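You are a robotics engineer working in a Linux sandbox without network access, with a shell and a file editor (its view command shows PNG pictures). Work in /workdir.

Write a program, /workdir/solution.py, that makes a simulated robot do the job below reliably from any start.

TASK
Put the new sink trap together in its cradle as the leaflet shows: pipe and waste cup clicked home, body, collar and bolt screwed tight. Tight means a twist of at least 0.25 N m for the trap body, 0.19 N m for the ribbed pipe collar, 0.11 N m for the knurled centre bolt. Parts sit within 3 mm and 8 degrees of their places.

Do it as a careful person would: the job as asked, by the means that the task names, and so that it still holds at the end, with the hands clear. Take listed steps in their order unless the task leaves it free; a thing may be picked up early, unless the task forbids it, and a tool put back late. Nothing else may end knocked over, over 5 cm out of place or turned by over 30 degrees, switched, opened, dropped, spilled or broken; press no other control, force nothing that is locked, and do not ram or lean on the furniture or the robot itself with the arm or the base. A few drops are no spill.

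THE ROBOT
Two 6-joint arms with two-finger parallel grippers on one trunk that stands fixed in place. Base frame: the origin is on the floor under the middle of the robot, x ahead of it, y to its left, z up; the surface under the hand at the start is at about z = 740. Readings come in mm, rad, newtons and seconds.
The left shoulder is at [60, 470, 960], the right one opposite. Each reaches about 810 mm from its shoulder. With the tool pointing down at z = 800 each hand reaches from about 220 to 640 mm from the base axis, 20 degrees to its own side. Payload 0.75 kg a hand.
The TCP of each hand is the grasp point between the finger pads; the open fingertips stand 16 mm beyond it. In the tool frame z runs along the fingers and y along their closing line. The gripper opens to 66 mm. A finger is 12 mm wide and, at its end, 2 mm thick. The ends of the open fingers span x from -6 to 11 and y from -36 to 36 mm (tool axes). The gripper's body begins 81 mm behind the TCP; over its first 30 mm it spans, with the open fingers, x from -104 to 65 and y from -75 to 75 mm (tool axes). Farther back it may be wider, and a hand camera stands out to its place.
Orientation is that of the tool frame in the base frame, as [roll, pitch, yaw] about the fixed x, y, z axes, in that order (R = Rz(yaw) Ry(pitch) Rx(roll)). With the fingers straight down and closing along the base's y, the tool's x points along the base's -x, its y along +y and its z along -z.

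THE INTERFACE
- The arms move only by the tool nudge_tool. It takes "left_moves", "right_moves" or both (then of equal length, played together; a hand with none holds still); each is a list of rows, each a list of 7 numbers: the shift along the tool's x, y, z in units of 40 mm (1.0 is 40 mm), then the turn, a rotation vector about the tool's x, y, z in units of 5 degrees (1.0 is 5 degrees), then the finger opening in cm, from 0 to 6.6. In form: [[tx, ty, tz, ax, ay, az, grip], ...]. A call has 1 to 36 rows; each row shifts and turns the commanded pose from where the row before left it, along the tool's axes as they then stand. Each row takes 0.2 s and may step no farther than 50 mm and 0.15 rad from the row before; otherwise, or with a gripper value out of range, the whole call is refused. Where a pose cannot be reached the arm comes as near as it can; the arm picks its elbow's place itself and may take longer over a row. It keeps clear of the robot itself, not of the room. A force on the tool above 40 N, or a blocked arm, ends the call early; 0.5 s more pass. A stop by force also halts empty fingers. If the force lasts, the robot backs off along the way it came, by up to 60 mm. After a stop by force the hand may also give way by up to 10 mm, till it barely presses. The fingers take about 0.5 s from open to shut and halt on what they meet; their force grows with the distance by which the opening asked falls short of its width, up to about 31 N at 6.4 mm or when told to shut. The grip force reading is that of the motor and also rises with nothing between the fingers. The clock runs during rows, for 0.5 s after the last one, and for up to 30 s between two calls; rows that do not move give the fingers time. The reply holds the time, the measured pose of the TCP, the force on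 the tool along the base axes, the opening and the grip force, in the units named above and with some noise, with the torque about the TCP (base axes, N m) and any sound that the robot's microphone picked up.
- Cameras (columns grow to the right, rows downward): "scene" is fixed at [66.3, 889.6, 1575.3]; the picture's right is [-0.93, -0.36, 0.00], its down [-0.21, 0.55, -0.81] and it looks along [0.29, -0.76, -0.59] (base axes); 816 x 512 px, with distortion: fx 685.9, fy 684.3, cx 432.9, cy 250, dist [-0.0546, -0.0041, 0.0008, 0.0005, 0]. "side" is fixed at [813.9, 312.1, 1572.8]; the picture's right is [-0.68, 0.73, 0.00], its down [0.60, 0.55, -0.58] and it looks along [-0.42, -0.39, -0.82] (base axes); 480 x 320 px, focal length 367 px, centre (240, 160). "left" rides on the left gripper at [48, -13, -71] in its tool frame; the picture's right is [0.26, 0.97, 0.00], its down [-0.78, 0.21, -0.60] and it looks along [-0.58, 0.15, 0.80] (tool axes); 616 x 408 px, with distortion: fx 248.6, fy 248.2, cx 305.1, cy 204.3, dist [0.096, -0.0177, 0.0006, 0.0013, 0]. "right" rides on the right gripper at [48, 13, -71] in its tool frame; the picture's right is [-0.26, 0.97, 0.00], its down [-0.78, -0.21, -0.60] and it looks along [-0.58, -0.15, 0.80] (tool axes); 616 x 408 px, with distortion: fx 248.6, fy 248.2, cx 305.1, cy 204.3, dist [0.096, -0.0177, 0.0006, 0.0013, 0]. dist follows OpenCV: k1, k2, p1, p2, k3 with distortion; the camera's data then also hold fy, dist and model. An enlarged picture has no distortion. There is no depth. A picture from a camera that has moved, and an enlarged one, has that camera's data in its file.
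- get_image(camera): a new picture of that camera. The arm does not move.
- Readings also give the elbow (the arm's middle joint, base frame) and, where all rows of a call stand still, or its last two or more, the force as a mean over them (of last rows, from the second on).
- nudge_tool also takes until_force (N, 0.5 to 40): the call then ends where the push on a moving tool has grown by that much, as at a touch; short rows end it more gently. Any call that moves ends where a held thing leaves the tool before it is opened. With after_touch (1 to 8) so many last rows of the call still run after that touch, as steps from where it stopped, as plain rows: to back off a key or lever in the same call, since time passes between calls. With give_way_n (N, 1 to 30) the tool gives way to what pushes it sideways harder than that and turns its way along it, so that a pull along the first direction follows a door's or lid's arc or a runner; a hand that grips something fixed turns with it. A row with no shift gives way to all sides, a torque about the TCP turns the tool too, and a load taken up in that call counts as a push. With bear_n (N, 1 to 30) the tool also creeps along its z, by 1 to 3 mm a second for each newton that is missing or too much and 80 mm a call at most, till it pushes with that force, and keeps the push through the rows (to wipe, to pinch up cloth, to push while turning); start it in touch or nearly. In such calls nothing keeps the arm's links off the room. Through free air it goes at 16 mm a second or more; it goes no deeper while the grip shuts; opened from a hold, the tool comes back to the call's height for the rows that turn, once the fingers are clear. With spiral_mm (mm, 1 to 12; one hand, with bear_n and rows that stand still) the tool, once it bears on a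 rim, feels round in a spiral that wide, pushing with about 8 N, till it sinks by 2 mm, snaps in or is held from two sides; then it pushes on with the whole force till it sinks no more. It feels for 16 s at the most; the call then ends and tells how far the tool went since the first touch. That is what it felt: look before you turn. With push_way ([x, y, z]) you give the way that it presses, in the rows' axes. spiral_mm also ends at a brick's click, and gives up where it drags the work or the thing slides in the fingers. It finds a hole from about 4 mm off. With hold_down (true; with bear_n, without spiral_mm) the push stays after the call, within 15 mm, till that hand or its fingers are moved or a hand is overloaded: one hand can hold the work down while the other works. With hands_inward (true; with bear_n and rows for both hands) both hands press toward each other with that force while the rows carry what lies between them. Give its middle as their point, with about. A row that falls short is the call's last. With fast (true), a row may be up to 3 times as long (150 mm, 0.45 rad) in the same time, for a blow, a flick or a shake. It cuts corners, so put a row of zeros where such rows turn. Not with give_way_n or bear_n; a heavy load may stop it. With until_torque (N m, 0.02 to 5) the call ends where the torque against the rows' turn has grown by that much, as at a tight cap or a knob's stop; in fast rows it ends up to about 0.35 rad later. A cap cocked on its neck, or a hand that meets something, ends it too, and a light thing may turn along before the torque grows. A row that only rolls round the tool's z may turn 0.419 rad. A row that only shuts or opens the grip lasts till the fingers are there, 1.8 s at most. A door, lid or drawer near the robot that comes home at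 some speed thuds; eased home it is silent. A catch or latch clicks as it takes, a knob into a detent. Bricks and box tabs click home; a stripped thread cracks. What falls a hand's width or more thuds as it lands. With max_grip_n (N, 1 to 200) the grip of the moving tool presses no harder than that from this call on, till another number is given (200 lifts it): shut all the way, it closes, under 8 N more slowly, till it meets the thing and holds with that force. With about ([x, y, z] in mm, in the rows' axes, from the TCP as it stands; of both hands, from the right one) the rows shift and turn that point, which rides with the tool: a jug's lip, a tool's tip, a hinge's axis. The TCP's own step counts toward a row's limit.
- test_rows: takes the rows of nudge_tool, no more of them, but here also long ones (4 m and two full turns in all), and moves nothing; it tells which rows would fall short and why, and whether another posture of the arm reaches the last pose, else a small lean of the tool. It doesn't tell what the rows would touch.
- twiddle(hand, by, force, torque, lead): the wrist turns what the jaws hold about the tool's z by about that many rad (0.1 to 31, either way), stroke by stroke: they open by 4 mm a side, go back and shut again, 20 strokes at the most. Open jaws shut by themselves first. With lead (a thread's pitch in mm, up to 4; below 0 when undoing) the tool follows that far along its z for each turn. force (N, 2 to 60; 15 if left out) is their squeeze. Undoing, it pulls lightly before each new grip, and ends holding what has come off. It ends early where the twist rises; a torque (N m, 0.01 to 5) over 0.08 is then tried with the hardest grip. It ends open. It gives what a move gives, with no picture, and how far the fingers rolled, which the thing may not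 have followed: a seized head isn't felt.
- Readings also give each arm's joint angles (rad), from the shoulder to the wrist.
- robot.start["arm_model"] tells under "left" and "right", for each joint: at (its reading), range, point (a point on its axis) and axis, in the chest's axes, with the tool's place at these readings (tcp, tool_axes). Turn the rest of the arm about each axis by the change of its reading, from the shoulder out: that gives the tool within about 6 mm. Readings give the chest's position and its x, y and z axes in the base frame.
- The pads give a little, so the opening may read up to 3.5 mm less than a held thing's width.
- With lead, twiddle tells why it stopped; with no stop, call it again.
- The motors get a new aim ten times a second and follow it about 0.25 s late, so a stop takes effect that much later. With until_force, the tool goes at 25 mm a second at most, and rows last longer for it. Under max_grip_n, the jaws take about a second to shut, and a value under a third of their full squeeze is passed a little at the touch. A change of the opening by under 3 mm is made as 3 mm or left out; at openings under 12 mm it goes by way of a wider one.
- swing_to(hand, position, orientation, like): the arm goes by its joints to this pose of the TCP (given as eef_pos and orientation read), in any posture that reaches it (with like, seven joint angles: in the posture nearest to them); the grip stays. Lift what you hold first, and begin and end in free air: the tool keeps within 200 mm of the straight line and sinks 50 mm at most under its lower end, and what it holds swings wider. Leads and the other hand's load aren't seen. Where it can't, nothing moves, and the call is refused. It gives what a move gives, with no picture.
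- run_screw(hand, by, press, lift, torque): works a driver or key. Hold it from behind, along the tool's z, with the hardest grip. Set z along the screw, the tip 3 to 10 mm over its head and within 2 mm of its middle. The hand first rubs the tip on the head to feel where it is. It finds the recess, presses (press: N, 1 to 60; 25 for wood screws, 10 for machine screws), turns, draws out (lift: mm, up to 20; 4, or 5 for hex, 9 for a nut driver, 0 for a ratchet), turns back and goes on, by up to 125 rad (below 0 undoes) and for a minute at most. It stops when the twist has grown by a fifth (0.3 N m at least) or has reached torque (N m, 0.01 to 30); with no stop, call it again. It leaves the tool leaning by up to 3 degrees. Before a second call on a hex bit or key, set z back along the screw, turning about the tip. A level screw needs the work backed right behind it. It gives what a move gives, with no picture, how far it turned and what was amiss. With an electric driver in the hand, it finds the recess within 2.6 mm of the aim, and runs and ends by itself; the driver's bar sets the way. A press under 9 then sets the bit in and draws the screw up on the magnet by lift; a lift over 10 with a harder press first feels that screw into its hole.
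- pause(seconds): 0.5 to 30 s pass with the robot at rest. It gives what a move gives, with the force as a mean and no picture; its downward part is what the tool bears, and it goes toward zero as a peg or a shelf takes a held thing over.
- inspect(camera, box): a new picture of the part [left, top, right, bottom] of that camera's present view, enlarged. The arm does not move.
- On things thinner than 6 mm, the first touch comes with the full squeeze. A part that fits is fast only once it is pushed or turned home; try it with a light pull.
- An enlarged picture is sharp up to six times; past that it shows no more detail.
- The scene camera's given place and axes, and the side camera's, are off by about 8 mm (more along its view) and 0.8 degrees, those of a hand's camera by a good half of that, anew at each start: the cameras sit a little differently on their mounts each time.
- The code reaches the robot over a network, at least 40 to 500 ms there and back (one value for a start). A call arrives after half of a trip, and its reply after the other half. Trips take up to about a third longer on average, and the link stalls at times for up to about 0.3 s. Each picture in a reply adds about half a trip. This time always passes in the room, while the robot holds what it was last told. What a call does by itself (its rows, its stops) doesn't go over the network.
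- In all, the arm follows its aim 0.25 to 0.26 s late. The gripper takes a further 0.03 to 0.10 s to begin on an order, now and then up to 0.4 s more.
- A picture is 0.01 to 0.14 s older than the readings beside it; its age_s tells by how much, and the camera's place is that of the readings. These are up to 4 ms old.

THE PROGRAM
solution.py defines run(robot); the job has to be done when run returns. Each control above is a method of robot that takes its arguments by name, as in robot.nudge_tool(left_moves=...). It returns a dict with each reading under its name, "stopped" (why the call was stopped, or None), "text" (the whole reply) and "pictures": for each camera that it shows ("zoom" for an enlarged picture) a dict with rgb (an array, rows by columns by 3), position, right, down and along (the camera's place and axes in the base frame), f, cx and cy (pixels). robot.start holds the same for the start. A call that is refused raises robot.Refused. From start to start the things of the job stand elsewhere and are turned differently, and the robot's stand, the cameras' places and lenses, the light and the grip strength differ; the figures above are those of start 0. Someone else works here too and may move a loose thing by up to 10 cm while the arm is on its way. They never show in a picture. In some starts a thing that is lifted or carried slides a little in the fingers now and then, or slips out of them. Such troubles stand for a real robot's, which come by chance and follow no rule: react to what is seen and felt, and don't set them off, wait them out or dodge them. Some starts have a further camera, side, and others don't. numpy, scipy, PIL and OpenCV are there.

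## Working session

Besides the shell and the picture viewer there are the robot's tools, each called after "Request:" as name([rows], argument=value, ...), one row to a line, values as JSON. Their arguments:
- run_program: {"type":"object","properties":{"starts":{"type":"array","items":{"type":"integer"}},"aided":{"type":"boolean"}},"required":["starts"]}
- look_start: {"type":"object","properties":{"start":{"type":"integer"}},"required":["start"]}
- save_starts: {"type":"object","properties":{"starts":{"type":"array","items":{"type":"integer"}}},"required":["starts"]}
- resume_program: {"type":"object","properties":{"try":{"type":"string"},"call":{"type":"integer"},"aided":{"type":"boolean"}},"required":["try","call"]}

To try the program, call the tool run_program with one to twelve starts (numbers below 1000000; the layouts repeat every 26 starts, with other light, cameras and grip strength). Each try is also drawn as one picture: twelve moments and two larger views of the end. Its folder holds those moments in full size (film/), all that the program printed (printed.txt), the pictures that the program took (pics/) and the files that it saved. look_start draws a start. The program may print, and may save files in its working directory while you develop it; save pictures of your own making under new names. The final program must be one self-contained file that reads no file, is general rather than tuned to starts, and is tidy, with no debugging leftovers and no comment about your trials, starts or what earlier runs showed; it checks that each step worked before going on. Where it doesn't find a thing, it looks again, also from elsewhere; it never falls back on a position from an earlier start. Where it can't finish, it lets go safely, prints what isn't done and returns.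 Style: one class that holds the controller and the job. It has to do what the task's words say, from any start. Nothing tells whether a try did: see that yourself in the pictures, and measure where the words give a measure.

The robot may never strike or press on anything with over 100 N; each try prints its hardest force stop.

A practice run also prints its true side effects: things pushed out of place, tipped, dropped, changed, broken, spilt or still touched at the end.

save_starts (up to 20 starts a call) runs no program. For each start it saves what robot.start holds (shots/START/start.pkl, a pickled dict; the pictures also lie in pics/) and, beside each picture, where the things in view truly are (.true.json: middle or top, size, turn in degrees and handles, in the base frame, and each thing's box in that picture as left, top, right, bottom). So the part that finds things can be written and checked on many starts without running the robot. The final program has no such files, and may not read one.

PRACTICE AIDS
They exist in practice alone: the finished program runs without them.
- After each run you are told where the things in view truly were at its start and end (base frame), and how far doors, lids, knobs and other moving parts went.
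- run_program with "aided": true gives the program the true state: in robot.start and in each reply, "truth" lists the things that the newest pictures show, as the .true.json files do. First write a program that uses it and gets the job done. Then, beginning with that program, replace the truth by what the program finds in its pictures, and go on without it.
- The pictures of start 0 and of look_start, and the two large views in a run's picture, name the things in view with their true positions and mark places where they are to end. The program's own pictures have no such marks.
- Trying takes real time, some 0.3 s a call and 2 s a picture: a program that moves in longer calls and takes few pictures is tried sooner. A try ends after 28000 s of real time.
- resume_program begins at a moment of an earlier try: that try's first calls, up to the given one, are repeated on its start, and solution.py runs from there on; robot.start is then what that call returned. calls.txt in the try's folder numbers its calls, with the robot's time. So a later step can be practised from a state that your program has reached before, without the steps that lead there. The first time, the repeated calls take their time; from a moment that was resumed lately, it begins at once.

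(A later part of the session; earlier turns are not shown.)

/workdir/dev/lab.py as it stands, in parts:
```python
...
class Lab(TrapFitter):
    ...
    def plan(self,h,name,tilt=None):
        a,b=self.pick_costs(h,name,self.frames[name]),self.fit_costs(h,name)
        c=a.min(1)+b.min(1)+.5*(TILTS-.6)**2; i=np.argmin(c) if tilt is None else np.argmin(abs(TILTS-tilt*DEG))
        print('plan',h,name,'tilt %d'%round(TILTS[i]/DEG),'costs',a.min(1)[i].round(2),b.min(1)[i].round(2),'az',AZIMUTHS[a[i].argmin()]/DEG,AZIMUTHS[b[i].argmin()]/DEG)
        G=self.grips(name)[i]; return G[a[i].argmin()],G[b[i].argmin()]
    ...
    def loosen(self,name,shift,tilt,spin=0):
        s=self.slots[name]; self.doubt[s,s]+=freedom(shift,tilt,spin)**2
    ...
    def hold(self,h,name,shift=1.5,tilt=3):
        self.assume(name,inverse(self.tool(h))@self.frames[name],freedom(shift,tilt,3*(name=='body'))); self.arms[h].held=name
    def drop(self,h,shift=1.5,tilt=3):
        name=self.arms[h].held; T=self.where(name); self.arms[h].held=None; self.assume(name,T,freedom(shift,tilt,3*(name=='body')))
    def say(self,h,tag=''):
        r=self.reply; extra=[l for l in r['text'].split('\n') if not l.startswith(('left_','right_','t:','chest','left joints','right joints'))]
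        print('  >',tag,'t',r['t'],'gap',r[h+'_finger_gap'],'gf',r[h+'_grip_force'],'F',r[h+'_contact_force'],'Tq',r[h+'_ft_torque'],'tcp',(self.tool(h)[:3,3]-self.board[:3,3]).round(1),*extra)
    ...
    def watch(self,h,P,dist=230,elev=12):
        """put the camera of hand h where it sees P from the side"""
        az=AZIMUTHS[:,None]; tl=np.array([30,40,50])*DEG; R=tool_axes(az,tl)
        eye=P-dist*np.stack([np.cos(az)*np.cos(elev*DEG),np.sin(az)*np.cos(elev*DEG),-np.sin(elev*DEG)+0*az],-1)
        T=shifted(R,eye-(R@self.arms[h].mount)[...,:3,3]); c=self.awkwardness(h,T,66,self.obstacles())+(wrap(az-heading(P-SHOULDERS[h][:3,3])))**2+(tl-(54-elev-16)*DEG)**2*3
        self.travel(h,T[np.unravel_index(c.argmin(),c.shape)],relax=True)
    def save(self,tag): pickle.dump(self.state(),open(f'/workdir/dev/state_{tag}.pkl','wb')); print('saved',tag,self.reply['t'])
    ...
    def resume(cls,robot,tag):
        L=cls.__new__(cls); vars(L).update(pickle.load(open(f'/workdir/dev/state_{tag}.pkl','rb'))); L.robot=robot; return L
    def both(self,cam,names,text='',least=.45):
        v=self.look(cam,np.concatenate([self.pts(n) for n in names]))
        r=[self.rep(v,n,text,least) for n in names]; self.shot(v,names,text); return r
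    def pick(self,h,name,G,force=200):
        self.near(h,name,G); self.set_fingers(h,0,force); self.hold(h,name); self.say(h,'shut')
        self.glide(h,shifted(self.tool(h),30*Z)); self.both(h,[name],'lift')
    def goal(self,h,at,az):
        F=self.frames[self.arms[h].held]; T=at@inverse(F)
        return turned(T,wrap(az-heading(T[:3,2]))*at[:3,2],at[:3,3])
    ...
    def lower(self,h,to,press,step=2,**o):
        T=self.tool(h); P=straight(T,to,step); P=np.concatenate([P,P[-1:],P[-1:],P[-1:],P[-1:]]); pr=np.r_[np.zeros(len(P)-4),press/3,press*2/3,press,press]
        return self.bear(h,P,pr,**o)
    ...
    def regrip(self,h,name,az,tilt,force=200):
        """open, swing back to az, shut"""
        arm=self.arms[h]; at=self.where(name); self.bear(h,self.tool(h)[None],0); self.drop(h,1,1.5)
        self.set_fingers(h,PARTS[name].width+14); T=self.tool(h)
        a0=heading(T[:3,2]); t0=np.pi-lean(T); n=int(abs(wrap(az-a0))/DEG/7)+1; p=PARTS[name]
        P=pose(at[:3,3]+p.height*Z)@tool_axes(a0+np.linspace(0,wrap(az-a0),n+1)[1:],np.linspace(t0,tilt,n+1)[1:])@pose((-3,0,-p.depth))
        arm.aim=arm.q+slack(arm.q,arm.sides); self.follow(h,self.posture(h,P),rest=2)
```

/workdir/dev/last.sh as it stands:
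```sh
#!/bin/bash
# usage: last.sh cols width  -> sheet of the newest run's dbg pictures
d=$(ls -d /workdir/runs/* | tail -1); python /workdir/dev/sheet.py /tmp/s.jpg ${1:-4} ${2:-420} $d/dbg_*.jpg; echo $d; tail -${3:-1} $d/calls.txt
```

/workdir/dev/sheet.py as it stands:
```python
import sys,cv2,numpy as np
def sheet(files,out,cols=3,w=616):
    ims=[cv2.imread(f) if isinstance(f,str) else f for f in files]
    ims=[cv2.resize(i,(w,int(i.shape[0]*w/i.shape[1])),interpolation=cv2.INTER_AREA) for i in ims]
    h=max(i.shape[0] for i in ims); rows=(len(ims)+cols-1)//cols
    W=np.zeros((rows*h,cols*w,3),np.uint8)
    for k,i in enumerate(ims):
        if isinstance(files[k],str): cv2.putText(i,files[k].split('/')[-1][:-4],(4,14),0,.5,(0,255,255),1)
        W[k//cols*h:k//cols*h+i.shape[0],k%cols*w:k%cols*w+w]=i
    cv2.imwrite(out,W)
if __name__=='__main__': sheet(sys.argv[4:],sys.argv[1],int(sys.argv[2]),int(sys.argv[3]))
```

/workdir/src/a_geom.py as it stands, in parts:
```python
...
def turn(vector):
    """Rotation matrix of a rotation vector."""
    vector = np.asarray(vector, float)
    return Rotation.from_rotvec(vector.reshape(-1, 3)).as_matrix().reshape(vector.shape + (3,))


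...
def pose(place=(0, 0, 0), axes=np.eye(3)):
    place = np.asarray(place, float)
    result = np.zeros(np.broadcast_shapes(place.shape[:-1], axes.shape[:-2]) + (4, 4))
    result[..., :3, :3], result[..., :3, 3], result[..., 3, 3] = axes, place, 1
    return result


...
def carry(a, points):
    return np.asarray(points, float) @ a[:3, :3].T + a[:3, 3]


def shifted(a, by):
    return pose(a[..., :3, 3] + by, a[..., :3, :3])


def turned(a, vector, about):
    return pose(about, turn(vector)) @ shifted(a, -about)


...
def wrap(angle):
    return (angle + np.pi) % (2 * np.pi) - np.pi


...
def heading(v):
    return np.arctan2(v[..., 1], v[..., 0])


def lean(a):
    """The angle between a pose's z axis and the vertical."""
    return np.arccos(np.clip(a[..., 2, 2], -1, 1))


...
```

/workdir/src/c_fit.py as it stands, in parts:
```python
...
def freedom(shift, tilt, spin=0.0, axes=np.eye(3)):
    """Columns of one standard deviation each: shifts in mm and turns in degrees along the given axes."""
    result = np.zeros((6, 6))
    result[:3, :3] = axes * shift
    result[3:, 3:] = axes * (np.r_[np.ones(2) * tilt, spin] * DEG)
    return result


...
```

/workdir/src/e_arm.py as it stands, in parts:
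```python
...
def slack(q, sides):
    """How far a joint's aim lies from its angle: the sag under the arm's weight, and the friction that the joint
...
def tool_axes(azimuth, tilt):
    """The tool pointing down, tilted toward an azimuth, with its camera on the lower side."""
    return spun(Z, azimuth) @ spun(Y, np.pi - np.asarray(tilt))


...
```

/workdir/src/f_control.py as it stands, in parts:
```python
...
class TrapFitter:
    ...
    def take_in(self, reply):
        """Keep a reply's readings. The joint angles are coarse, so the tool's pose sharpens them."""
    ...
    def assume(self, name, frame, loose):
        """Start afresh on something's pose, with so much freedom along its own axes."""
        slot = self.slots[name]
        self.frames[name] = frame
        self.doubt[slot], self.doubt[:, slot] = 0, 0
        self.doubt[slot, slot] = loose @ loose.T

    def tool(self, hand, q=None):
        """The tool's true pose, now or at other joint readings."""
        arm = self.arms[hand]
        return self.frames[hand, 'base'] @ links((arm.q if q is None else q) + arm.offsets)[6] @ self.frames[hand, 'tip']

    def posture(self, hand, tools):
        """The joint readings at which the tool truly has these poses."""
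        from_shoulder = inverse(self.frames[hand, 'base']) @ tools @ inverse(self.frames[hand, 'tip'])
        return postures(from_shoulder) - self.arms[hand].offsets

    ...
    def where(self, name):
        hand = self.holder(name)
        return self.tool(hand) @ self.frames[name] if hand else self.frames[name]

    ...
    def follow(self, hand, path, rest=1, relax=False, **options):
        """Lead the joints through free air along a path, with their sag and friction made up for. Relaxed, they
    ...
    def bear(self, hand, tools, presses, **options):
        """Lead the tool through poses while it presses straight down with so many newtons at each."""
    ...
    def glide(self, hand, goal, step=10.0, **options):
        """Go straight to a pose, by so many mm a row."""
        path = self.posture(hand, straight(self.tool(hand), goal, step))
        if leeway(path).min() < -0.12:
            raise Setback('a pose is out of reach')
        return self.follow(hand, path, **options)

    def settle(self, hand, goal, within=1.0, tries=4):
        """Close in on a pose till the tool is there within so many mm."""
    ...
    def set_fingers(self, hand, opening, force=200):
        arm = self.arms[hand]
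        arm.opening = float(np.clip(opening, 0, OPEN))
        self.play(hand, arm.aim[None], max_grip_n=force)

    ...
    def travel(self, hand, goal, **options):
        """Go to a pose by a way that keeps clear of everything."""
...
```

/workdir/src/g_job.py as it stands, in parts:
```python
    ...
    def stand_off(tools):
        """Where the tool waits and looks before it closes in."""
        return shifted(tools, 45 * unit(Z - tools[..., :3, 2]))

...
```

Request:
resume_program(try="018_start0", call=90)

```text
start 0: the program ran to its end; ended at 256 s after 79 calls; force stops 0; side effects: trap body is still touched; picture: runs/020_start0/film.png
truly, at the start (base frame, mm): red bowl seal middle [400.0, 135.0, 761.0], turned -90.0 degrees; blue pipe washer middle [535.0, 155.0, 762.0], turned -90.0 degrees; black waste gasket middle [395.0, -180.0, 761.0], turned -90.0 degrees; waste flange middle [432.0, -384.0, 752.0], turned 83.0 degrees; domed stopper middle [621.0, -272.0, 761.0], turned 25.0 degrees; trap body middle [351.0, 257.0, 790.0], turned 91.0 degrees; tail pipe middle [581.0, 76.0, 797.0], turned -137.0 degrees; ribbed pipe collar middle [489.0, -90.0, 761.0], turned -108.0 degrees; waste cup middle [511.0, 87.0, 773.0], turned -76.0 degrees; knurled centre bolt middle [635.0, 23.0, 770.0], turned -77.0 degrees; trap bowl middle [525.0, -5.0, 778.0], turned -90.0 degrees; teal trap board middle [480.0, -5.0, 755.0], turned -90.0 degrees
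truly, at the end (base frame, mm): red bowl seal middle [526.0, -3.0, 792.0], turned -138.0 degrees; blue pipe washer middle [535.0, 155.0, 762.0], turned -90.0 degrees; black waste gasket middle [395.0, -180.0, 761.0], turned -90.0 degrees; waste flange middle [432.0, -384.0, 752.0], turned 82.0 degrees; domed stopper middle [621.0, -272.0, 761.0], turned 25.0 degrees; trap body middle [511.0, -2.0, 834.0], turned 176.0 degrees; tail pipe middle [581.0, 76.0, 797.0], turned -137.0 degrees; ribbed pipe collar middle [489.0, -90.0, 761.0], turned -108.0 degrees; waste cup middle [511.0, 87.0, 773.0], turned -76.0 degrees; knurled centre bolt middle [635.0, 23.0, 770.0], turned -77.0 degrees; trap bowl middle [525.0, -4.0, 778.0], turned -93.0 degrees; teal trap board middle [480.0, -5.0, 755.0], turned -90.0 degrees; leaflet middle [762.0, -7.0, 873.0], turned -91.0 degrees
87 st6.7 at [ 0.5  0.8 45.2] tilt [-0.3 -0.3] yaw -121
saved body3 238.4
  > cmd 20 got 20.3 t 240.2 gap 40.0 gf 30.7 F [6.7, -5.9, 2.9] Tq [0.09, -0.05, 0.06] tcp [ -2.7   3.5 126.4]
  > cmd 30 got 30.1 t 241.5 gap 40.0 gf 31.0 F [4.2, -5.0, 3.6] Tq [0.22, 0.12, 0.08] tcp [ -1.8   3.2 126.2]
  > cmd 35 got 34.8 t 242.5 gap 40.0 gf 31.2 F [5.9, -7.3, 2.2] Tq [0.01, -0.04, 0.11] tcp [ -1.7   3.2 126.2]
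  > cmd 40 got 40.1 t 243.5 gap 40.0 gf 31.5 F [3.1, -4.5, 5.5] Tq [0.11, 0.01, 0.04] tcp [ -1.4   3.2 126.1]
  see body  right 0.68 n430 st0.3 at [ 0.3  1.3 44.7] tilt [-0.5  0.1] yaw -162
  > cmd 44 got 44.2 t 245.1 gap 40.0 gf 30.8 F [-1.3, -1.0, 6.0] Tq [-0.07, 0.02, 0.05] tcp [ -1.2   3.3 126.3]
  see body  right 0.68 n428 st0.3 at [ 0.3  1.3 44.8] tilt [-0.6  0.2] yaw -166
  > cmd 48 got 47.6 t 246.5 gap 40.0 gf 30.9 F [-2.3, 1.3, 5.1] Tq [-0.24, -0.14, 0.08] tcp [ -1.8   3.1 126.4]
  see body  right 0.65 n418 st0.0 at [ 0.   1.3 44.9] tilt [-0.9  0. ] yaw -170
  > cmd 52 got 51.6 t 247.7 gap 40.0 gf 31.3 F [-3.4, 1.5, 4.3] Tq [-0.19, -0.05, 0.09] tcp [ -1.8   3.  126.3]
  see body  right 0.65 n410 st0.1 at [-0.1  1.4 44.9] tilt [-0.9 -0. ] yaw -174
  > cmd 56 got 55.9 t 248.9 gap 40.0 gf 30.9 F [-2.3, -0.3, 4.5] Tq [-0.18, -0.12, 0.24] tcp [ -1.4   3.5 126.6]
  see body  right 0.64 n410 st1.0 at [-0.1  1.7 45. ] tilt [-0.7  0.2] yaw -177
  > cmd 60 got 59.7 t 250.0 gap 40.0 gf 31.3 F [-4.3, 1.4, 5.2] Tq [-0.1, -0.06, 0.43] tcp [ -0.5   3.8 126.5]
  see body  right 0.64 n415 st0.1 at [ 0.3  1.6 45. ] tilt [-0.4  0.6] yaw 180
  > cmd 64 got 63.4 t 251.2 gap 40.0 gf 31.0 F [-5.3, 1.3, 5.0] Tq [-0.05, -0.13, 0.48] tcp [ -0.5   4.8 126.2]
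  see body  right 0.63 n428 st7.3 at [ 0.7  2.5 44.7] tilt [-0.1  0.4] yaw 179
  > cmd 68 got 67.3 t 252.4 gap 39.7 gf 30.8 F [-6.3, 2.5, 6.0] Tq [-0.03, -0.19, 0.46] tcp [  0.3   4.9 125.7]
  see body  right 0.66 n440 st6.3 at [ 1.3  2.6 44.5] tilt [0.1 0.3] yaw 179
  > cmd 72 got 71.0 t 253.5 gap 39.7 gf 29.7 F [-6.1, 2.2, 4.5] Tq [-0.06, -0.14, 0.58] tcp [  0.5   5.1 125.6]
  see body  right 0.63 n444 st4.0 at [ 1.1  2.4 44.6] tilt [0.2 0.3] yaw 178
  > cmd 76 got 75.0 t 254.7 gap 39.7 gf 29.4 F [-6.3, 1.7, 7.0] Tq [-0.1, -0.12, 0.71] tcp [  1.1   4.5 126. ]
  see body  right 0.65 n443 st2.1 at [ 0.9  2.  44.8] tilt [0.3 0.3] yaw 177
  > cmd 80 got 78.8 t 255.9 gap 39.7 gf 30.0 F [-6.5, 2.1, 5.8] Tq [-0.11, -0.07, 0.83] tcp [  1.5   4.3 126. ]
  see body  right 0.65 n447 st0.9 at [ 0.7  1.6 44.8] tilt [0.3 0.6] yaw 176
```

```bash
cd /workdir; python dev/sheet.py /tmp/s.jpg 4 450 $(ls runs/019_start0/dbg_*.jpg | sed -n '10,17p')
```

```text
(no output)
```

View /tmp/s.jpg

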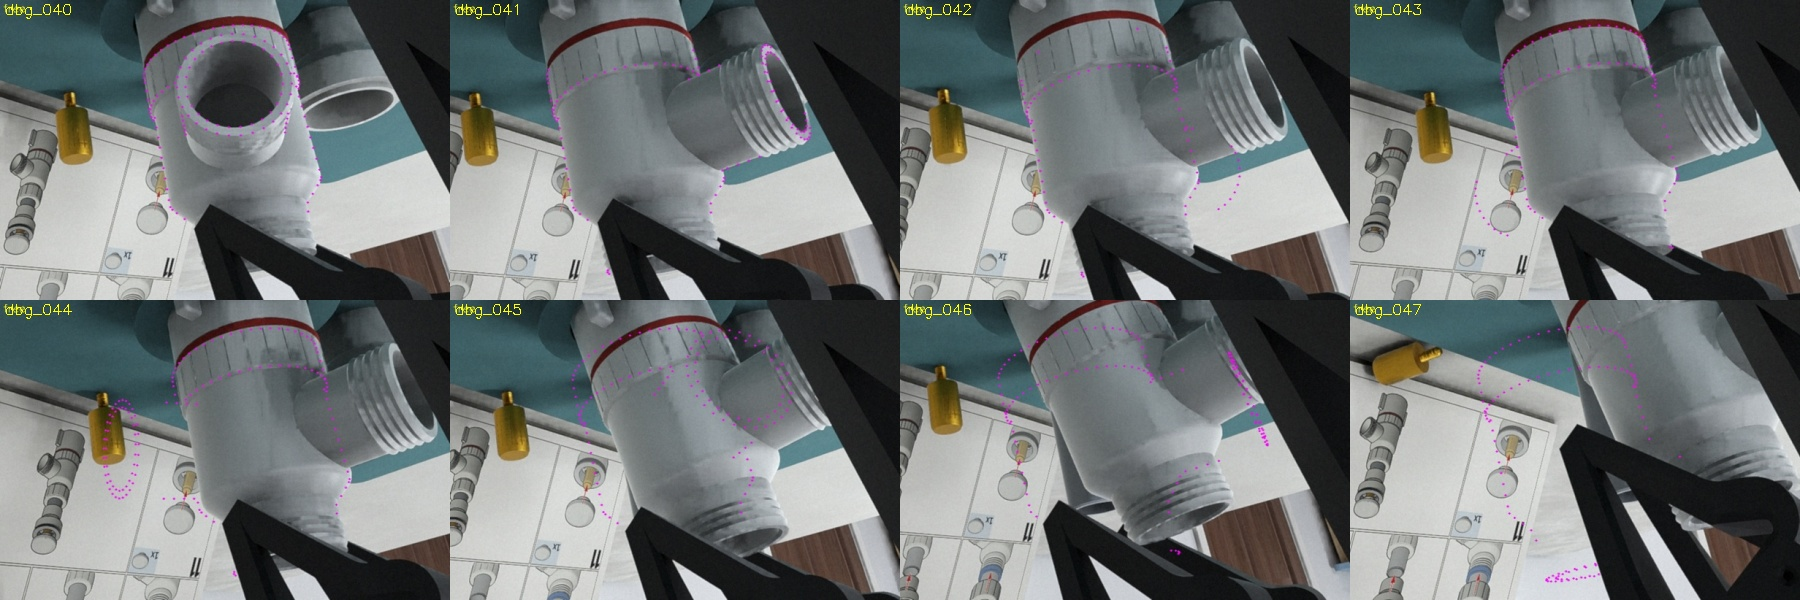

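```bash
cd /workdir; grep -n " 99.[0-9] s\| 100.[0-9] s" runs/018_start0/calls.txt; cat >> dev/lab.py <<'E'
    def stroke(self,h,name,angle,press,parts,limit,pitch=3,**o):
        T=self.tool(h); at=self.where(name); log=[]; self.bear(h,T[None],press)
        for a in np.array_split(np.linspace(0,angle,int(abs(angle)/6)+2)[1:],parts):
            ok=self.bear(h,np.array([shifted(turned(T,x*DEG*Z,at[:3,3]),pitch*x/360*Z) for x in a]),press,**o)
            log.append(self.reply[h+'_ft_torque'][2])
            if not ok or 'ound' in self.reply['text']: self.say(h)
            if log[-1]>limit or not ok: break
        print('  stroke %.0f'%(wrap(heading(self.tool(h)[:3,2])-heading(T[:3,2]))/DEG),log,end=' '); return log[-1]>limit
E
cat > solution.py <<'E'
import sys; sys.path.insert(0,'/workdir/dev')
from lab import *
def run(robot):
    L=Lab.resume(robot,'body1'); h='left'; o='right'; az=-7*DEG
    for k in range(2):
        L.regrip(h,'body',az-46*DEG,40*DEG); L.set_fingers(h,0); L.hold(h,'body',1,1)
        L.stroke(h,'body',46,3,1,9,pitch=0); L.loosen('body',.3,.5,5); L.both(o,['body'])
    for k in range(20):
        tight=L.stroke(h,'body',-80,4,1 if k<11 else 5,.38,**(dict(until_torque=.1) if k>=11 else {}))
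        L.regrip(h,'body',az,40*DEG); L.loosen('body',.3,.5,15); L.both(o,['body'],'free')
        if tight: break
        L.set_fingers(h,0); L.hold(h,'body',1,1)
    L.glide(h,L.stand_off(L.tool(h))); L.save('body4')
E
```

```text
68:68 99.5 s nudge_tool
69:69 99.6 s inspect
```

Request:
resume_program(try="018_start0", call=69)

```text
start 0: the program ran to its end; ended at 336 s after 173 calls; force stops 0; side effects: none; picture: runs/021_start0/film.png
truly, at the start (base frame, mm): red bowl seal middle [400.0, 135.0, 761.0], turned -90.0 degrees; blue pipe washer middle [535.0, 155.0, 762.0], turned -90.0 degrees; black waste gasket middle [395.0, -180.0, 761.0], turned -90.0 degrees; waste flange middle [432.0, -384.0, 752.0], turned 83.0 degrees; domed stopper middle [621.0, -272.0, 761.0], turned 25.0 degrees; trap body middle [351.0, 257.0, 790.0], turned 91.0 degrees; tail pipe middle [581.0, 76.0, 797.0], turned -137.0 degrees; ribbed pipe collar middle [489.0, -90.0, 761.0], turned -108.0 degrees; waste cup middle [511.0, 87.0, 773.0], turned -76.0 degrees; knurled centre bolt middle [635.0, 23.0, 770.0], turned -77.0 degrees; trap bowl middle [525.0, -5.0, 778.0], turned -90.0 degrees; teal trap board middle [480.0, -5.0, 755.0], turned -90.0 degrees
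truly, at the end (base frame, mm): red bowl seal middle [553.0, -14.0, 797.0], turned -136.0 degrees; blue pipe washer middle [559.0, 146.0, 762.0], turned -91.0 degrees; black waste gasket middle [415.0, -187.0, 761.0], turned -91.0 degrees; waste flange middle [441.0, -389.0, 752.0], turned 65.0 degrees; domed stopper middle [640.0, -282.0, 761.0], turned 24.0 degrees; trap body middle [547.0, -18.0, 841.0], turned 180.0 degrees; tail pipe middle [604.0, 67.0, 797.0], turned -138.0 degrees; ribbed pipe collar middle [510.0, -98.0, 761.0], turned -109.0 degrees; waste cup middle [534.0, 79.0, 773.0], turned -77.0 degrees; knurled centre bolt middle [631.0, 23.0, 759.0], turned -109.0 degrees; trap bowl middle [551.0, -14.0, 783.0], turned -91.0 degrees; teal trap board middle [502.0, -13.0, 755.0], turned -91.0 degrees; leaflet middle [764.0, -7.0, 873.0], turned -91.0 degrees
ke -79 [0.11]   see body free right 0.32 n270 st13.1 at [ 3.4  7.1 52.3] tilt [-0.6 -2.1] yaw 12
  stroke -79 [0.09]   see body free right 0.14 n352 st1.9 at [ 4.4  9.2 53.3] tilt [-3.4 -1.1] yaw -69
  stroke -78 [0.13]   see body free right 0.15 n344 st5.0 at [ 5.8 12.  53.3] tilt [-3.1  1.6] yaw -149
  stroke -79 [0.05]   see body free right 0.28 n272 st10.6 at [ 5.4 12.4 52.6] tilt [-0.5  2. ] yaw 130
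  stroke -79 [0.06, 0.04, 0.05, 0.02, 0.1]   see body free right 0.31 n231 st18.0 at [ 4.9 10.9 52.3] tilt [ 0.7 -0.2] yaw 49
  stroke -79 [0.04, 0.06, 0.07, 0.02, 0.11]   see body free right 0.16 n231 st3.2 at [ 6.4 11.3 51.7] tilt [-1.7 -2.3] yaw -32
  >  t 275.0 gap 39.4 gf 27.8 F [3.0, -4.1, 4.2] Tq [0.13, 0.26, -0.22] tcp [ -1.4   7.2 126.6] stopped in row 3 (left hand): the torque grew by the amount asked; the commanded pose is now the measured one
  stroke -43 [0.04, 0.04, -0.22]   see body free right 0.12 n335 st1.5 at [ 1.6  7.2 49.3] tilt [-2.5 -1.5] yaw -76
  >  t 282.5 gap 39.7 gf 31.3 F [-4.6, 5.9, -0.7] Tq [-0.01, 0.04, 0.0] tcp [ -4.4   6.1 130.5] stopped in row 2 (left hand): the torque grew by the amount asked; the commanded pose is now the measured one
  stroke -2 [0.0]   see body free right 0.12 n330 st3.6 at [-1.   6.9 53.8] tilt [-2.  -1.1] yaw -77
  >  t 289.1 gap 39.7 gf 31.4 F [-4.4, 4.7, -0.9] Tq [-0.06, -0.05, -0.03] tcp [ -6.3   5.  129.8] stopped in row 3 (left hand): the torque grew by the amount asked; the commanded pose is now the measured one
  stroke -6 [-0.03]   see body free right 0.12 n375 st1.2 at [-2.8  7.8 59.4] tilt [-0.9 -0.1] yaw -82
  >  t 295.3 gap 39.7 gf 30.8 F [-2.2, 3.1, -1.5] Tq [-0.27, -0.16, -0.08] tcp [ -8.2   6.7 131.7] stopped in row 3 (left hand): the torque grew by the amount asked; the commanded pose is now the measured one
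  stroke -7 [-0.08]   see body free right 0.12 n361 st2.4 at [-5.8  5.5 65.2] tilt [-0.   1.7] yaw -86
  >  t 301.9 gap 39.4 gf 30.0 F [-4.4, 6.1, -0.9] Tq [-0.15, -0.01, -0.02] tcp [-10.9   6.6 136.3] stopped in row 3 (left hand): the torque grew by the amount asked; the commanded pose is now the measured one
  stroke -7 [-0.02]   see body free right 0.08 n384 st3.8 at [-10.    3.2  69.7] tilt [1.4 3.2] yaw -90
  stroke -80 [0.04, -0.04, 0.0, 0.01, 0.07]   see body free right 0.08 n281 st7.5 at [-9.  11.1 58.7] tilt [ 3.2 -3.5] yaw -170
  stroke -79 [0.01, 0.04, 0.01, 0.02, 0.02]   see body free right 0.08 n288 st1.4 at [-6.9 21.5 48.8] tilt [-3.7 -6.1] yaw 109
saved body4 335.6
```

```bash
cd /workdir; head -11 runs/021_start0/printed.txt; python dev/sheet.py /tmp/s.jpg 5 380 $(ls runs/021_start0/dbg_*.jpg | sed -n '1,10p')
```

```text
  stroke 45 [-0.31]   see body  right 0.09 n397 st2.9 at [ 0.3 -0.  54.9] tilt [0.1 0.3] yaw -126
  stroke 45 [-0.57]   see body  right 0.31 n386 st5.9 at [-2.  -0.3 54.2] tilt [ 0.7 -0.2] yaw -81
  stroke -80 [0.08]   see body free right 0.33 n339 st8.9 at [-0.3  2.2 54.3] tilt [-0.8 -1.9] yaw -162
  stroke -79 [0.1]   see body free right 0.46 n286 st31.6 at [ 0.3  1.3 51.9] tilt [-0.4 -0.8] yaw 137
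  stroke -79 [0.08]   see body free right 0.51 n242 st4.6 at [-0.2  1.7 50.8] tilt [-0.1 -0.3] yaw 56
  stroke -78 [0.09]   see body free right 0.39 n282 st4.2 at [ 1.7  3.6 51.5] tilt [-1.7 -1.1] yaw -25
  stroke -78 [0.1]   see body free right 0.30 n363 st39.2 at [ 4.7  5.7 52.4] tilt [-3.1  0.4] yaw -105
  stroke -79 [0.05]   see body free right 0.17 n275 st12.3 at [ 3.5  6.1 52.5] tilt [-1.1  1.8] yaw 174
  stroke -80 [0.09]   see body free right 0.31 n293 st18.8 at [ 4.   6.3 52.3] tilt [0.8 0.3] yaw 93
  stroke -79 [0.11]   see body free right 0.32 n270 st13.1 at [ 3.4  7.1 52.3] tilt [-0.6 -2.1] yaw 12
  stroke -79 [0.09]   see body free right 0.14 n352 st1.9 at [ 4.4  9.2 53.3] tilt [-3.4 -1.1] yaw -69
```

View /tmp/s.jpg

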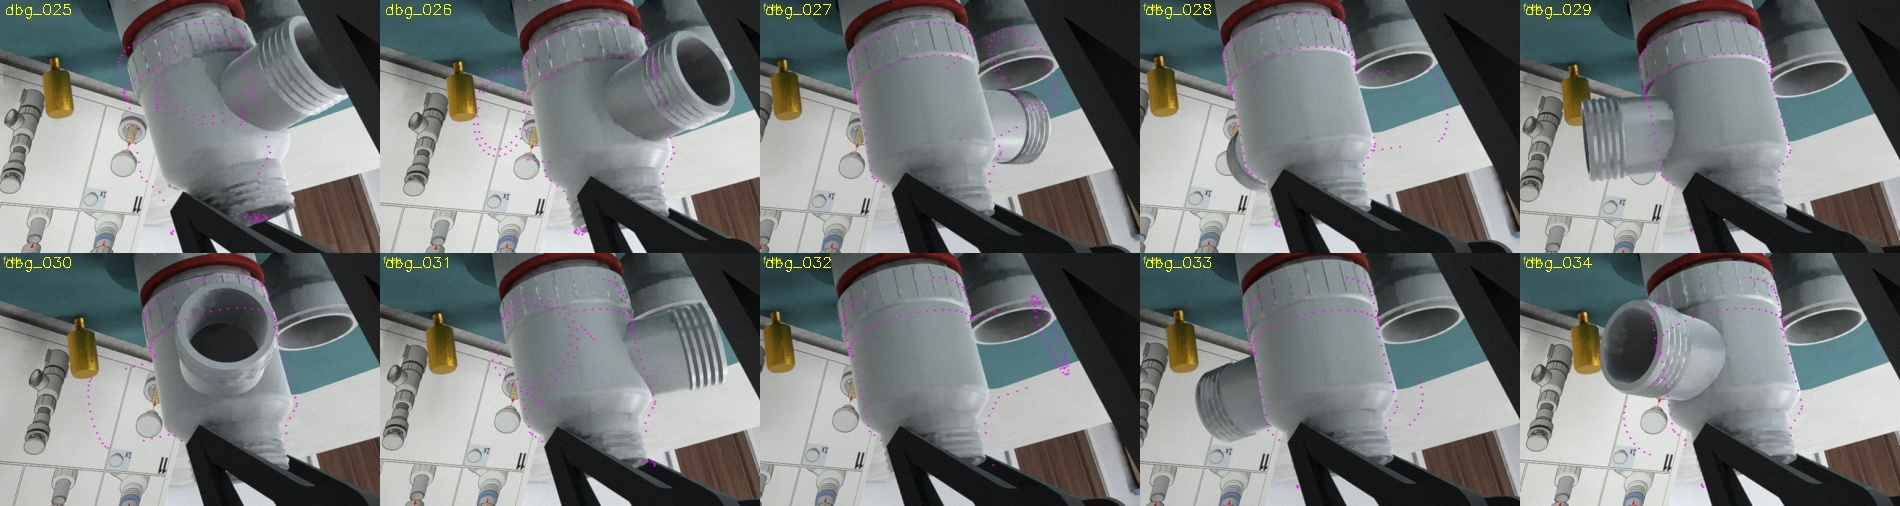

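```bash
cd /workdir; grep -n " 96.8 s" runs/018_start0/calls.txt; cat >> dev/lab.py <<'E'
    def screw(self,h,o,name,base,hi,lo,tilt,limit,pitch=3,press=4,force=200,fine=0,most=20,look=3):
        """the part sits on its thread's start, held; anchored on base's axis"""
        arm=self.arms[h]; p=PARTS[name]; z=self.where(name)[2,3]; yaw=heading(self.where(name)[:3,0]); total=0
        for k in range(most):
            axis=lambda: np.r_[carry(self.frames[base],(0,0,z-self.frames[base][2,3]))[:2],z]
            self.bear(h,self.tool(h)[None],0); arm.held=None; self.set_fingers(h,p.width+14)
            self.assume(name,pose(axis(),turn(yaw*Z)),freedom((.7,.7,1),.4,15*(name=='body')))
            T=self.tool(h); a0=heading(T[:3,2]); t0=np.pi-lean(T); n=int(abs(wrap(hi*DEG-a0))/DEG/7)+1
            P=pose(axis()+p.height*Z)@tool_axes(a0+np.linspace(0,wrap(hi*DEG-a0),n+1)[1:],np.linspace(t0,tilt*DEG,n+1)[1:])@pose((-3,0,-p.depth))
            arm.aim=arm.q+slack(arm.q,arm.sides); self.follow(h,self.posture(h,P),rest=2)
            if k%look==0 or (k and tight):
                self.loosen(base,(.5,.5,.1),.1); r=self.both(o,[base,name])[1]
                if r.good: z=self.frames[name][2,3]; yaw=heading(self.frames[name][:3,0])
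            if k and tight: return True
            self.set_fingers(h,0,force); T=self.tool(h); log=[]; self.bear(h,T[None],press); at=axis()
            for a in np.array_split(np.linspace(0,lo-hi,int(abs(lo-hi)/5)+2)[1:],6 if k>=fine else 1):
                ok=self.bear(h,np.array([shifted(turned(T,x*DEG*Z,at),pitch*x/360*Z) for x in a]),press)
                log.append(self.reply[h+'_ft_torque'][2])
                if not ok or 'ound' in self.reply['text']: self.say(h)
                tight=log[-1]>limit
                if tight or not ok: break
            d=wrap(heading(self.tool(h)[:3,2])-heading(T[:3,2])); yaw+=d; z+=pitch*d/2/np.pi; total+=d
            print('  stroke %d total %.0f'%(k,total/DEG),log,'gap',arm.gap,'dz %.1f'%(self.tool(h)[2,3]-T[2,3]))
E
cat > solution.py <<'E'
import sys; sys.path.insert(0,'/workdir/dev')
from lab import *
def run(robot):
    L=Lab.resume(robot,'body0'); h='left'; o='right'
    at=lambda up: pose(L.frames['bowl'][:3,3]+up*Z)
    L.glide(h,L.goal(h,at(68),-7*DEG))
    L.follow(h,L.posture(h,np.array([L.goal(h,at(68),a*DEG) for a in np.linspace(-7,-87,12)])),rest=2); az=-87*DEG
    L.loosen('bowl',.5,.3); L.loosen('body',1,1,1); L.both(o,['bowl','body'])
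    L.settle(h,L.goal(h,at(60),az),.8); L.say(h)
    L.lower(h,L.goal(h,at(52),az),4); L.say(h,'down'); L.loosen('body',.5,1,1); L.loosen('bowl',.5,.3); L.both(o,['bowl','body'])
    L.screw(h,o,'body','bowl',-7,-87,40,.38,fine=12)
    L.glide(h,L.stand_off(L.tool(h))); L.save('body4')
E
```

```text
67:67 96.8 s nudge_tool
```

Request:
resume_program(try="018_start0", call=67)

```text
start 0: the program ran to its end; ended at 291 s after 117 calls; force stops 0; side effects: none; picture: runs/022_start0/film.png
truly, at the start (base frame, mm): red bowl seal middle [400.0, 135.0, 761.0], turned -90.0 degrees; blue pipe washer middle [535.0, 155.0, 762.0], turned -90.0 degrees; black waste gasket middle [395.0, -180.0, 761.0], turned -90.0 degrees; waste flange middle [432.0, -384.0, 752.0], turned 83.0 degrees; domed stopper middle [621.0, -272.0, 761.0], turned 25.0 degrees; trap body middle [351.0, 257.0, 790.0], turned 91.0 degrees; tail pipe middle [581.0, 76.0, 797.0], turned -137.0 degrees; ribbed pipe collar middle [489.0, -90.0, 761.0], turned -108.0 degrees; waste cup middle [511.0, 87.0, 773.0], turned -76.0 degrees; knurled centre bolt middle [635.0, 23.0, 770.0], turned -77.0 degrees; trap bowl middle [525.0, -5.0, 778.0], turned -90.0 degrees; teal trap board middle [480.0, -5.0, 755.0], turned -90.0 degrees
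truly, at the end (base frame, mm): red bowl seal middle [525.0, -6.0, 792.0], turned -138.0 degrees; blue pipe washer middle [535.0, 155.0, 762.0], turned -90.0 degrees; black waste gasket middle [395.0, -180.0, 761.0], turned -90.0 degrees; waste flange middle [432.0, -384.0, 752.0], turned 82.0 degrees; domed stopper middle [621.0, -272.0, 761.0], turned 25.0 degrees; trap body middle [523.0, 9.0, 834.0], turned 96.0 degrees; tail pipe middle [581.0, 76.0, 797.0], turned -137.0 degrees; ribbed pipe collar middle [489.0, -90.0, 761.0], turned -108.0 degrees; waste cup middle [511.0, 87.0, 773.0], turned -76.0 degrees; knurled centre bolt middle [635.0, 23.0, 770.0], turned -77.0 degrees; trap bowl middle [525.0, -5.0, 778.0], turned -92.0 degrees; teal trap board middle [480.0, -5.0, 755.0], turned -90.0 degrees; leaflet middle [762.0, -7.0, 873.0], turned -91.0 degrees
  see bowl  right 0.65 n249 st1.7 at [-1.  -0.8  0.2] tilt [-0.2 -0.2] 
  see body  right 0.67 n394 st4.2 at [ 0.4  0.1 73.8] tilt [-1.   0.3] yaw 107
  >  t 103.5 gap 39.7 gf 29.7 F [-7.4, 4.8, 0.4] Tq [-0.01, -0.01, -0.03] tcp [  0.8  -0.  139.2]
  > down t 105.7 gap 39.7 gf 30.7 F [2.1, -2.6, 13.1] Tq [-0.22, 0.3, -0.04] tcp [ -0.6   0.2 132.7]
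  see bowl  right 0.84 n91 st2.1 at [-1.  -1.3 -0. ] tilt [ 0.  -0.4] 
  see body  right 0.65 n408 st3.1 at [-1.1 -1.1 53.1] tilt [-0.2 -0.4] yaw 106
  see bowl  right 0.89 n82 st1.0 at [-1.1 -1.1  0.2] tilt [ 0.1 -0.4] 
  see body  right 0.65 n274 st1.2 at [-1.2 -1.3 53.4] tilt [0.  0.3] yaw 108
  stroke 0 total -79 [0.05] gap 40.0 dz 0.3
  stroke 1 total -158 [0.04] gap 39.7 dz 0.2
  stroke 2 total -236 [0.07] gap 39.7 dz 0.5
  see bowl  right 0.84 n65 st2.3 at [-0.4 -1.3  0.2] tilt [ 0.2 -0.4] 
  see body  right 0.68 n357 st2.0 at [-0.4 -1.4 51.4] tilt [-0.1 -0.1] yaw -126
  stroke 3 total -315 [0.08] gap 39.7 dz -0.5
  stroke 4 total -394 [0.08] gap 39.7 dz 0.3
  stroke 5 total -473 [0.11] gap 39.7 dz -0.3
  see bowl  right 0.79 n32 st0.2 at [-0.8 -1.2  0.2] tilt [ 0.2 -0.4] 
  see body  right 0.69 n271 st2.4 at [-0.7 -1.3 49.9] tilt [0.1 0.2] yaw 13
  stroke 6 total -552 [0.09] gap 40.0 dz -0.1
  stroke 7 total -631 [0.11] gap 39.7 dz 0.3
  stroke 8 total -711 [0.06] gap 40.0 dz -0.4
  see bowl  right 0.84 n64 st0.8 at [-1.  -1.   0.3] tilt [ 0.2 -0.4] 
  see body  right 0.58 n267 st1.1 at [-1.  -1.3 47.6] tilt [-0.   0.2] yaw 141
  stroke 9 total -789 [0.09] gap 39.7 dz 0.2
  stroke 10 total -868 [0.08] gap 40.0 dz 0.3
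  stroke 11 total -947 [0.1] gap 39.7 dz 0.3
  see bowl  right 0.90 n68 st1.3 at [-0.7 -1.4  0.4] tilt [ 0.3 -0.4] 
  see body  right 0.70 n345 st0.9 at [-0.6 -1.2 45.6] tilt [ 0.1 -0.2] yaw -95
  stroke 12 total -1027 [0.07, 0.08, 0.04, 0.06, 0.05, 0.08] gap 40.0 dz 0.4
  stroke 13 total -1106 [0.08, 0.05, 0.06, 0.04, 0.05, 0.06] gap 39.7 dz -0.1
  stroke 14 total -1133 [0.36, 0.77] gap 39.7 dz 0.7
  see bowl  right 0.88 n82 st0.2 at [-0.8 -1.7  0.4] tilt [ 0.3 -0.4] 
  see body  right 0.61 n247 st0.5 at [-0.7 -1.8 44.4] tilt [-0.1  0.1] yaw 79
saved body4 290.9
```

```bash
cd /workdir; tail -1 runs/022_start0/calls.txt; cat >> dev/lab.py <<'E'
    def top(self,base,h): return pose(carry(self.frames[base],(0,0,h)))
    def bring(self,h,o,name,base,hgt,az,above=10):
        self.travel(h,self.goal(h,self.top(base,hgt+above+8),az),rest=2); self.loosen(base,(.5,.5,.1),.1); self.loosen(name,1,3)
        self.both(h,[name,base]); self.both(o,[name,base])
        print(' settled',self.settle(h,self.goal(h,self.top(base,hgt+3),az),.7,6),(self.where(name)[:3,3]-self.top(base,hgt)[:3,3]).round(1))
    def push(self,h,name,forces):
        for f in forces:
            T=self.tool(h); self.bear(h,np.array([T,T,T]),f); self.say(h,'push %d part z %.1f'%(f,self.where(name)[2,3]-750))
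    def let_go(self,h,name,extra=14):
        self.bear(h,np.array([self.tool(h)]*2),0); self.drop(h,1,1.5); self.set_fingers(h,min(66,self.arms[h].gap+extra)); arm=self.arms[h]; arm.aim=arm.q+slack(arm.q,0)
        self.glide(h,self.stand_off(self.tool(h)))
E
cat > solution.py <<'E'
import sys; sys.path.insert(0,'/workdir/dev')
from lab import *
def run(robot):
    L=Lab.resume(robot,'body4'); h='left'; o='right'
    L.assume('body',pose(L.frames['body'][:3,3],turn(96*DEG*Z)),freedom(.5,.2,2))
    L.watch(o,L.board[:3,3]+150*Z,260,15)
    G,G2=L.plan(h,'pipe'); L.pick(h,'pipe',G); az=heading(G2[:3,2])
    L.bring(h,o,'pipe','body',80,az); L.save('pipe0')
    L.lower(h,L.goal(h,L.top('body',72),az),2); L.say(h,'in %.1f'%(L.where('pipe')[2,3]-750))
    L.push(h,'pipe',[4,8,12,16,20,24,28])
    L.let_go(h,'pipe'); L.loosen('pipe',2,1); L.both(o,['body','pipe']); L.both(h,['body','pipe']); L.save('pipe1')
E
```

```text
184 290.9 s nudge_tool
```

Request:
resume_program(try="022_start0", call=184)

```text
start 0: the program ran to its end; ended at 329 s after 27 calls; force stops 0; side effects: none; picture: runs/023_start0/film.png
truly, at the start (base frame, mm): red bowl seal middle [400.0, 135.0, 761.0], turned -90.0 degrees; blue pipe washer middle [535.0, 155.0, 762.0], turned -90.0 degrees; black waste gasket middle [395.0, -180.0, 761.0], turned -90.0 degrees; waste flange middle [432.0, -384.0, 752.0], turned 83.0 degrees; domed stopper middle [621.0, -272.0, 761.0], turned 25.0 degrees; trap body middle [351.0, 257.0, 790.0], turned 91.0 degrees; tail pipe middle [581.0, 76.0, 797.0], turned -137.0 degrees; ribbed pipe collar middle [489.0, -90.0, 761.0], turned -108.0 degrees; waste cup middle [511.0, 87.0, 773.0], turned -76.0 degrees; knurled centre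 bolt middle [635.0, 23.0, 770.0], turned -77.0 degrees; trap bowl middle [525.0, -5.0, 778.0], turned -90.0 degrees; teal trap board middle [480.0, -5.0, 755.0], turned -90.0 degrees
truly, at the end (base frame, mm): red bowl seal middle [522.0, -2.0, 796.0], turned -135.0 degrees; blue pipe washer middle [535.0, 155.0, 762.0], turned -90.0 degrees; black waste gasket middle [395.0, -180.0, 761.0], turned -90.0 degrees; waste flange middle [432.0, -384.0, 752.0], turned 82.0 degrees; domed stopper middle [621.0, -272.0, 761.0], turned 25.0 degrees; trap body middle [515.0, 18.0, 835.0], turned 99.0 degrees; tail pipe middle [513.0, 8.0, 874.0], turned -125.0 degrees; ribbed pipe collar middle [489.0, -90.0, 761.0], turned -108.0 degrees; waste cup middle [511.0, 87.0, 773.0], turned -76.0 degrees; knurled centre bolt middle [635.0, 23.0, 770.0], turned -77.0 degrees; trap bowl middle [523.0, -3.0, 782.0], turned -89.0 degrees; teal trap board middle [480.0, -5.0, 755.0], turned -90.0 degrees; leaflet middle [762.0, -7.0, 873.0], turned -91.0 degrees
plan left pipe tilt 40 costs 0.67 0.16 az 307.5 315.0
  see pipe near left 0.92 n186 st0.6 at [56.1 81.   0. ] tilt [-0. -0.] 
  > shut t 303.3 gap 30.7 gf 31.5 F [-3.4, 2.4, 0.6] Tq [0.01, -0.06, 0.03] tcp [57.2 79.5 85.3]
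  see pipe lift left 0.84 n198 st0.8 at [57.5 80.  29.9] tilt [-0.5 -0.1] 
  see pipe  left 0.75 n197 st0.0 at [  1.4  -1.2 151.9] tilt [-0.1  0.6] 
  see body  left 0.00 n0 st0.0 at [-0.7 -1.8 44.4] tilt [0. 0.] yaw 96
  see pipe  right 0.78 n166 st1.3 at [  2.1  -0.9 152.2] tilt [-0.2  0.7] 
  see body  right 0.67 n424 st2.0 at [-0.9 -1.5 44.1] tilt [-0.1  0. ] yaw 96
 settled True [ 0.4 -0.   2.5]
saved pipe0 314.1
  > in 110.3 t 316.8 gap 30.7 gf 30.9 F [0.4, -0.6, 2.0] Tq [-0.02, 0.03, 0.0] tcp [ -1.1   0.8 195. ]
  > push 4 part z 103.6 t 318.0 gap 30.7 gf 31.2 F [-0.3, -0.3, 5.0] Tq [-0.1, -0.12, -0.01] tcp [ -2.7   2.5 188.3]
  > push 8 part z 103.5 t 319.2 gap 30.7 gf 31.3 F [5.1, -6.1, 14.8] Tq [-0.21, -0.11, 0.0] tcp [ -2.5   3.2 188.2]
  > push 12 part z 103.6 t 320.4 gap 30.4 gf 31.1 F [5.2, -6.1, 18.6] Tq [-0.07, -0.08, -0.05] tcp [ -4.5   5.7 188.3]
  > push 16 part z 76.2 t 321.6 gap 30.4 gf 31.0 F [5.0, -4.6, 13.9] Tq [-0.18, -0.1, 0.02] tcp [-11.7  12.8 160.4] heard: snap
  > push 20 part z 72.5 t 322.7 gap 30.7 gf 31.0 F [6.8, -6.9, 25.3] Tq [-0.12, -0.25, 0.02] tcp [-15.8  18.  156.3]
  > push 24 part z 66.2 t 323.9 gap 31.0 gf 31.1 F [9.3, -9.5, 26.2] Tq [-0.22, -0.27, -0.07] tcp [-21.3  22.8 149.4]
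  > push 28 part z 53.5 t 325.5 gap 0.0 gf 24.1 F [-1.2, -0.6, 4.8] Tq [-0.05, -0.07, -0.01] tcp [-32.6  31.5 135.3] stopped in row 3 (left hand): the held thing left the tool; the commanded pose is now the measured one
  see body  right 0.06 n423 st0.4 at [-0.9 -1.5 44.1] tilt [-0.1  0. ] yaw 96
  see pipe  right 0.08 n194 st0.2 at [-49.3  45.9  53.8] tilt [10.9 -9.5] 
  see body  left 0.21 n290 st1.5 at [-0.9 -1.5 44.1] tilt [-0.1  0. ] yaw 96
  see pipe  left 0.18 n160 st0.6 at [-49.3  45.9  53.8] tilt [10.9 -9.5] 
saved pipe1 329.1
```

```bash
/workdir/dev/last.sh 3 500 1
```

```text
/workdir/runs/023_start0
211 329.4 s inspect
```

View /tmp/s.jpg

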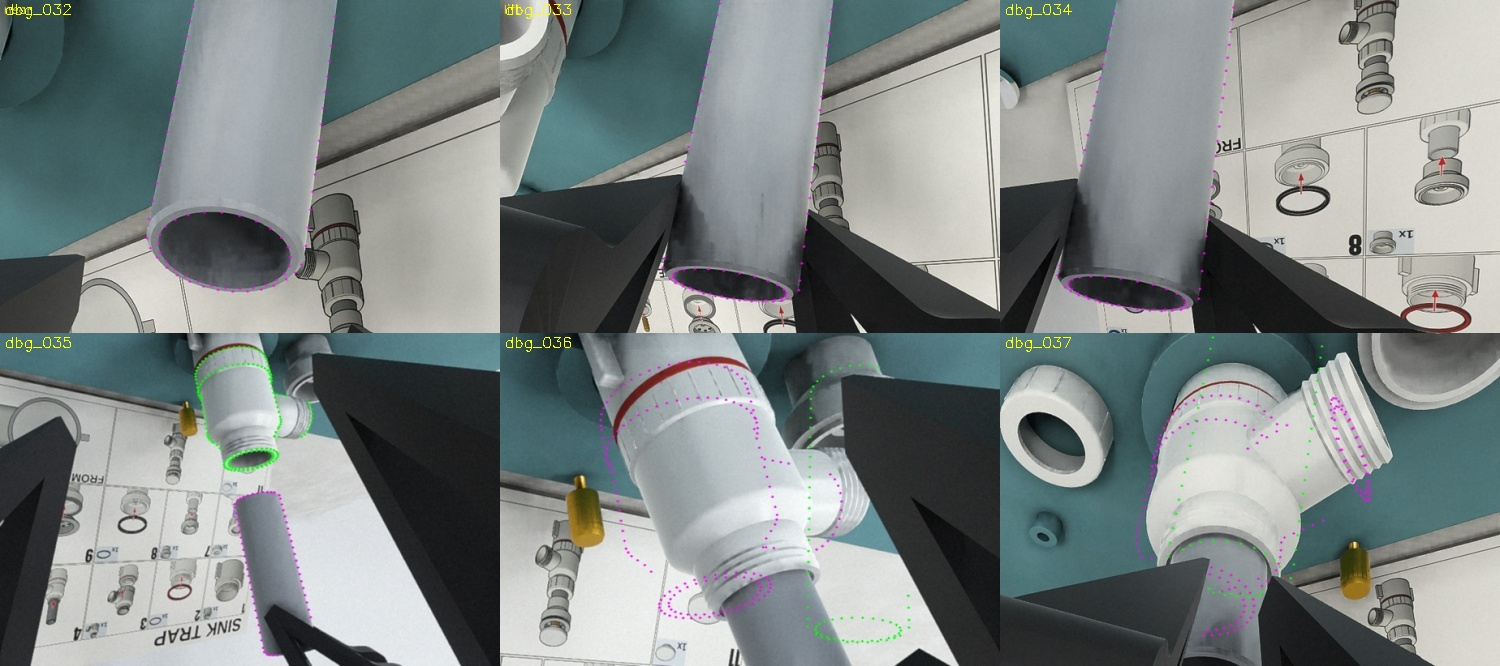

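```bash
cd /workdir; grep -n " 314.1 s" runs/023_start0/calls.txt; cat > solution.py <<'E'
import sys; sys.path.insert(0,'/workdir/dev')
from lab import *
def run(robot):
    L=Lab.resume(robot,'pipe0'); h='left'; o='right'; az=heading(L.tool(h)[:3,2])
    L.lower(h,L.goal(h,L.top('body',66),az),0); L.say(h,'in %.1f'%(L.where('pipe')[2,3]-750))
    L.drop(h,1,1); L.set_fingers(h,42); L.say(h); L.take_in(robot.pause(seconds=3)); L.say(h)
    L.assume('pipe',L.top('body',50),freedom((1,1,12),1)); L.both(o,['body','pipe']); L.both(h,['pipe'])
    L.save('pipe1')
E
```

```text
198:198 314.1 s nudge_tool
```

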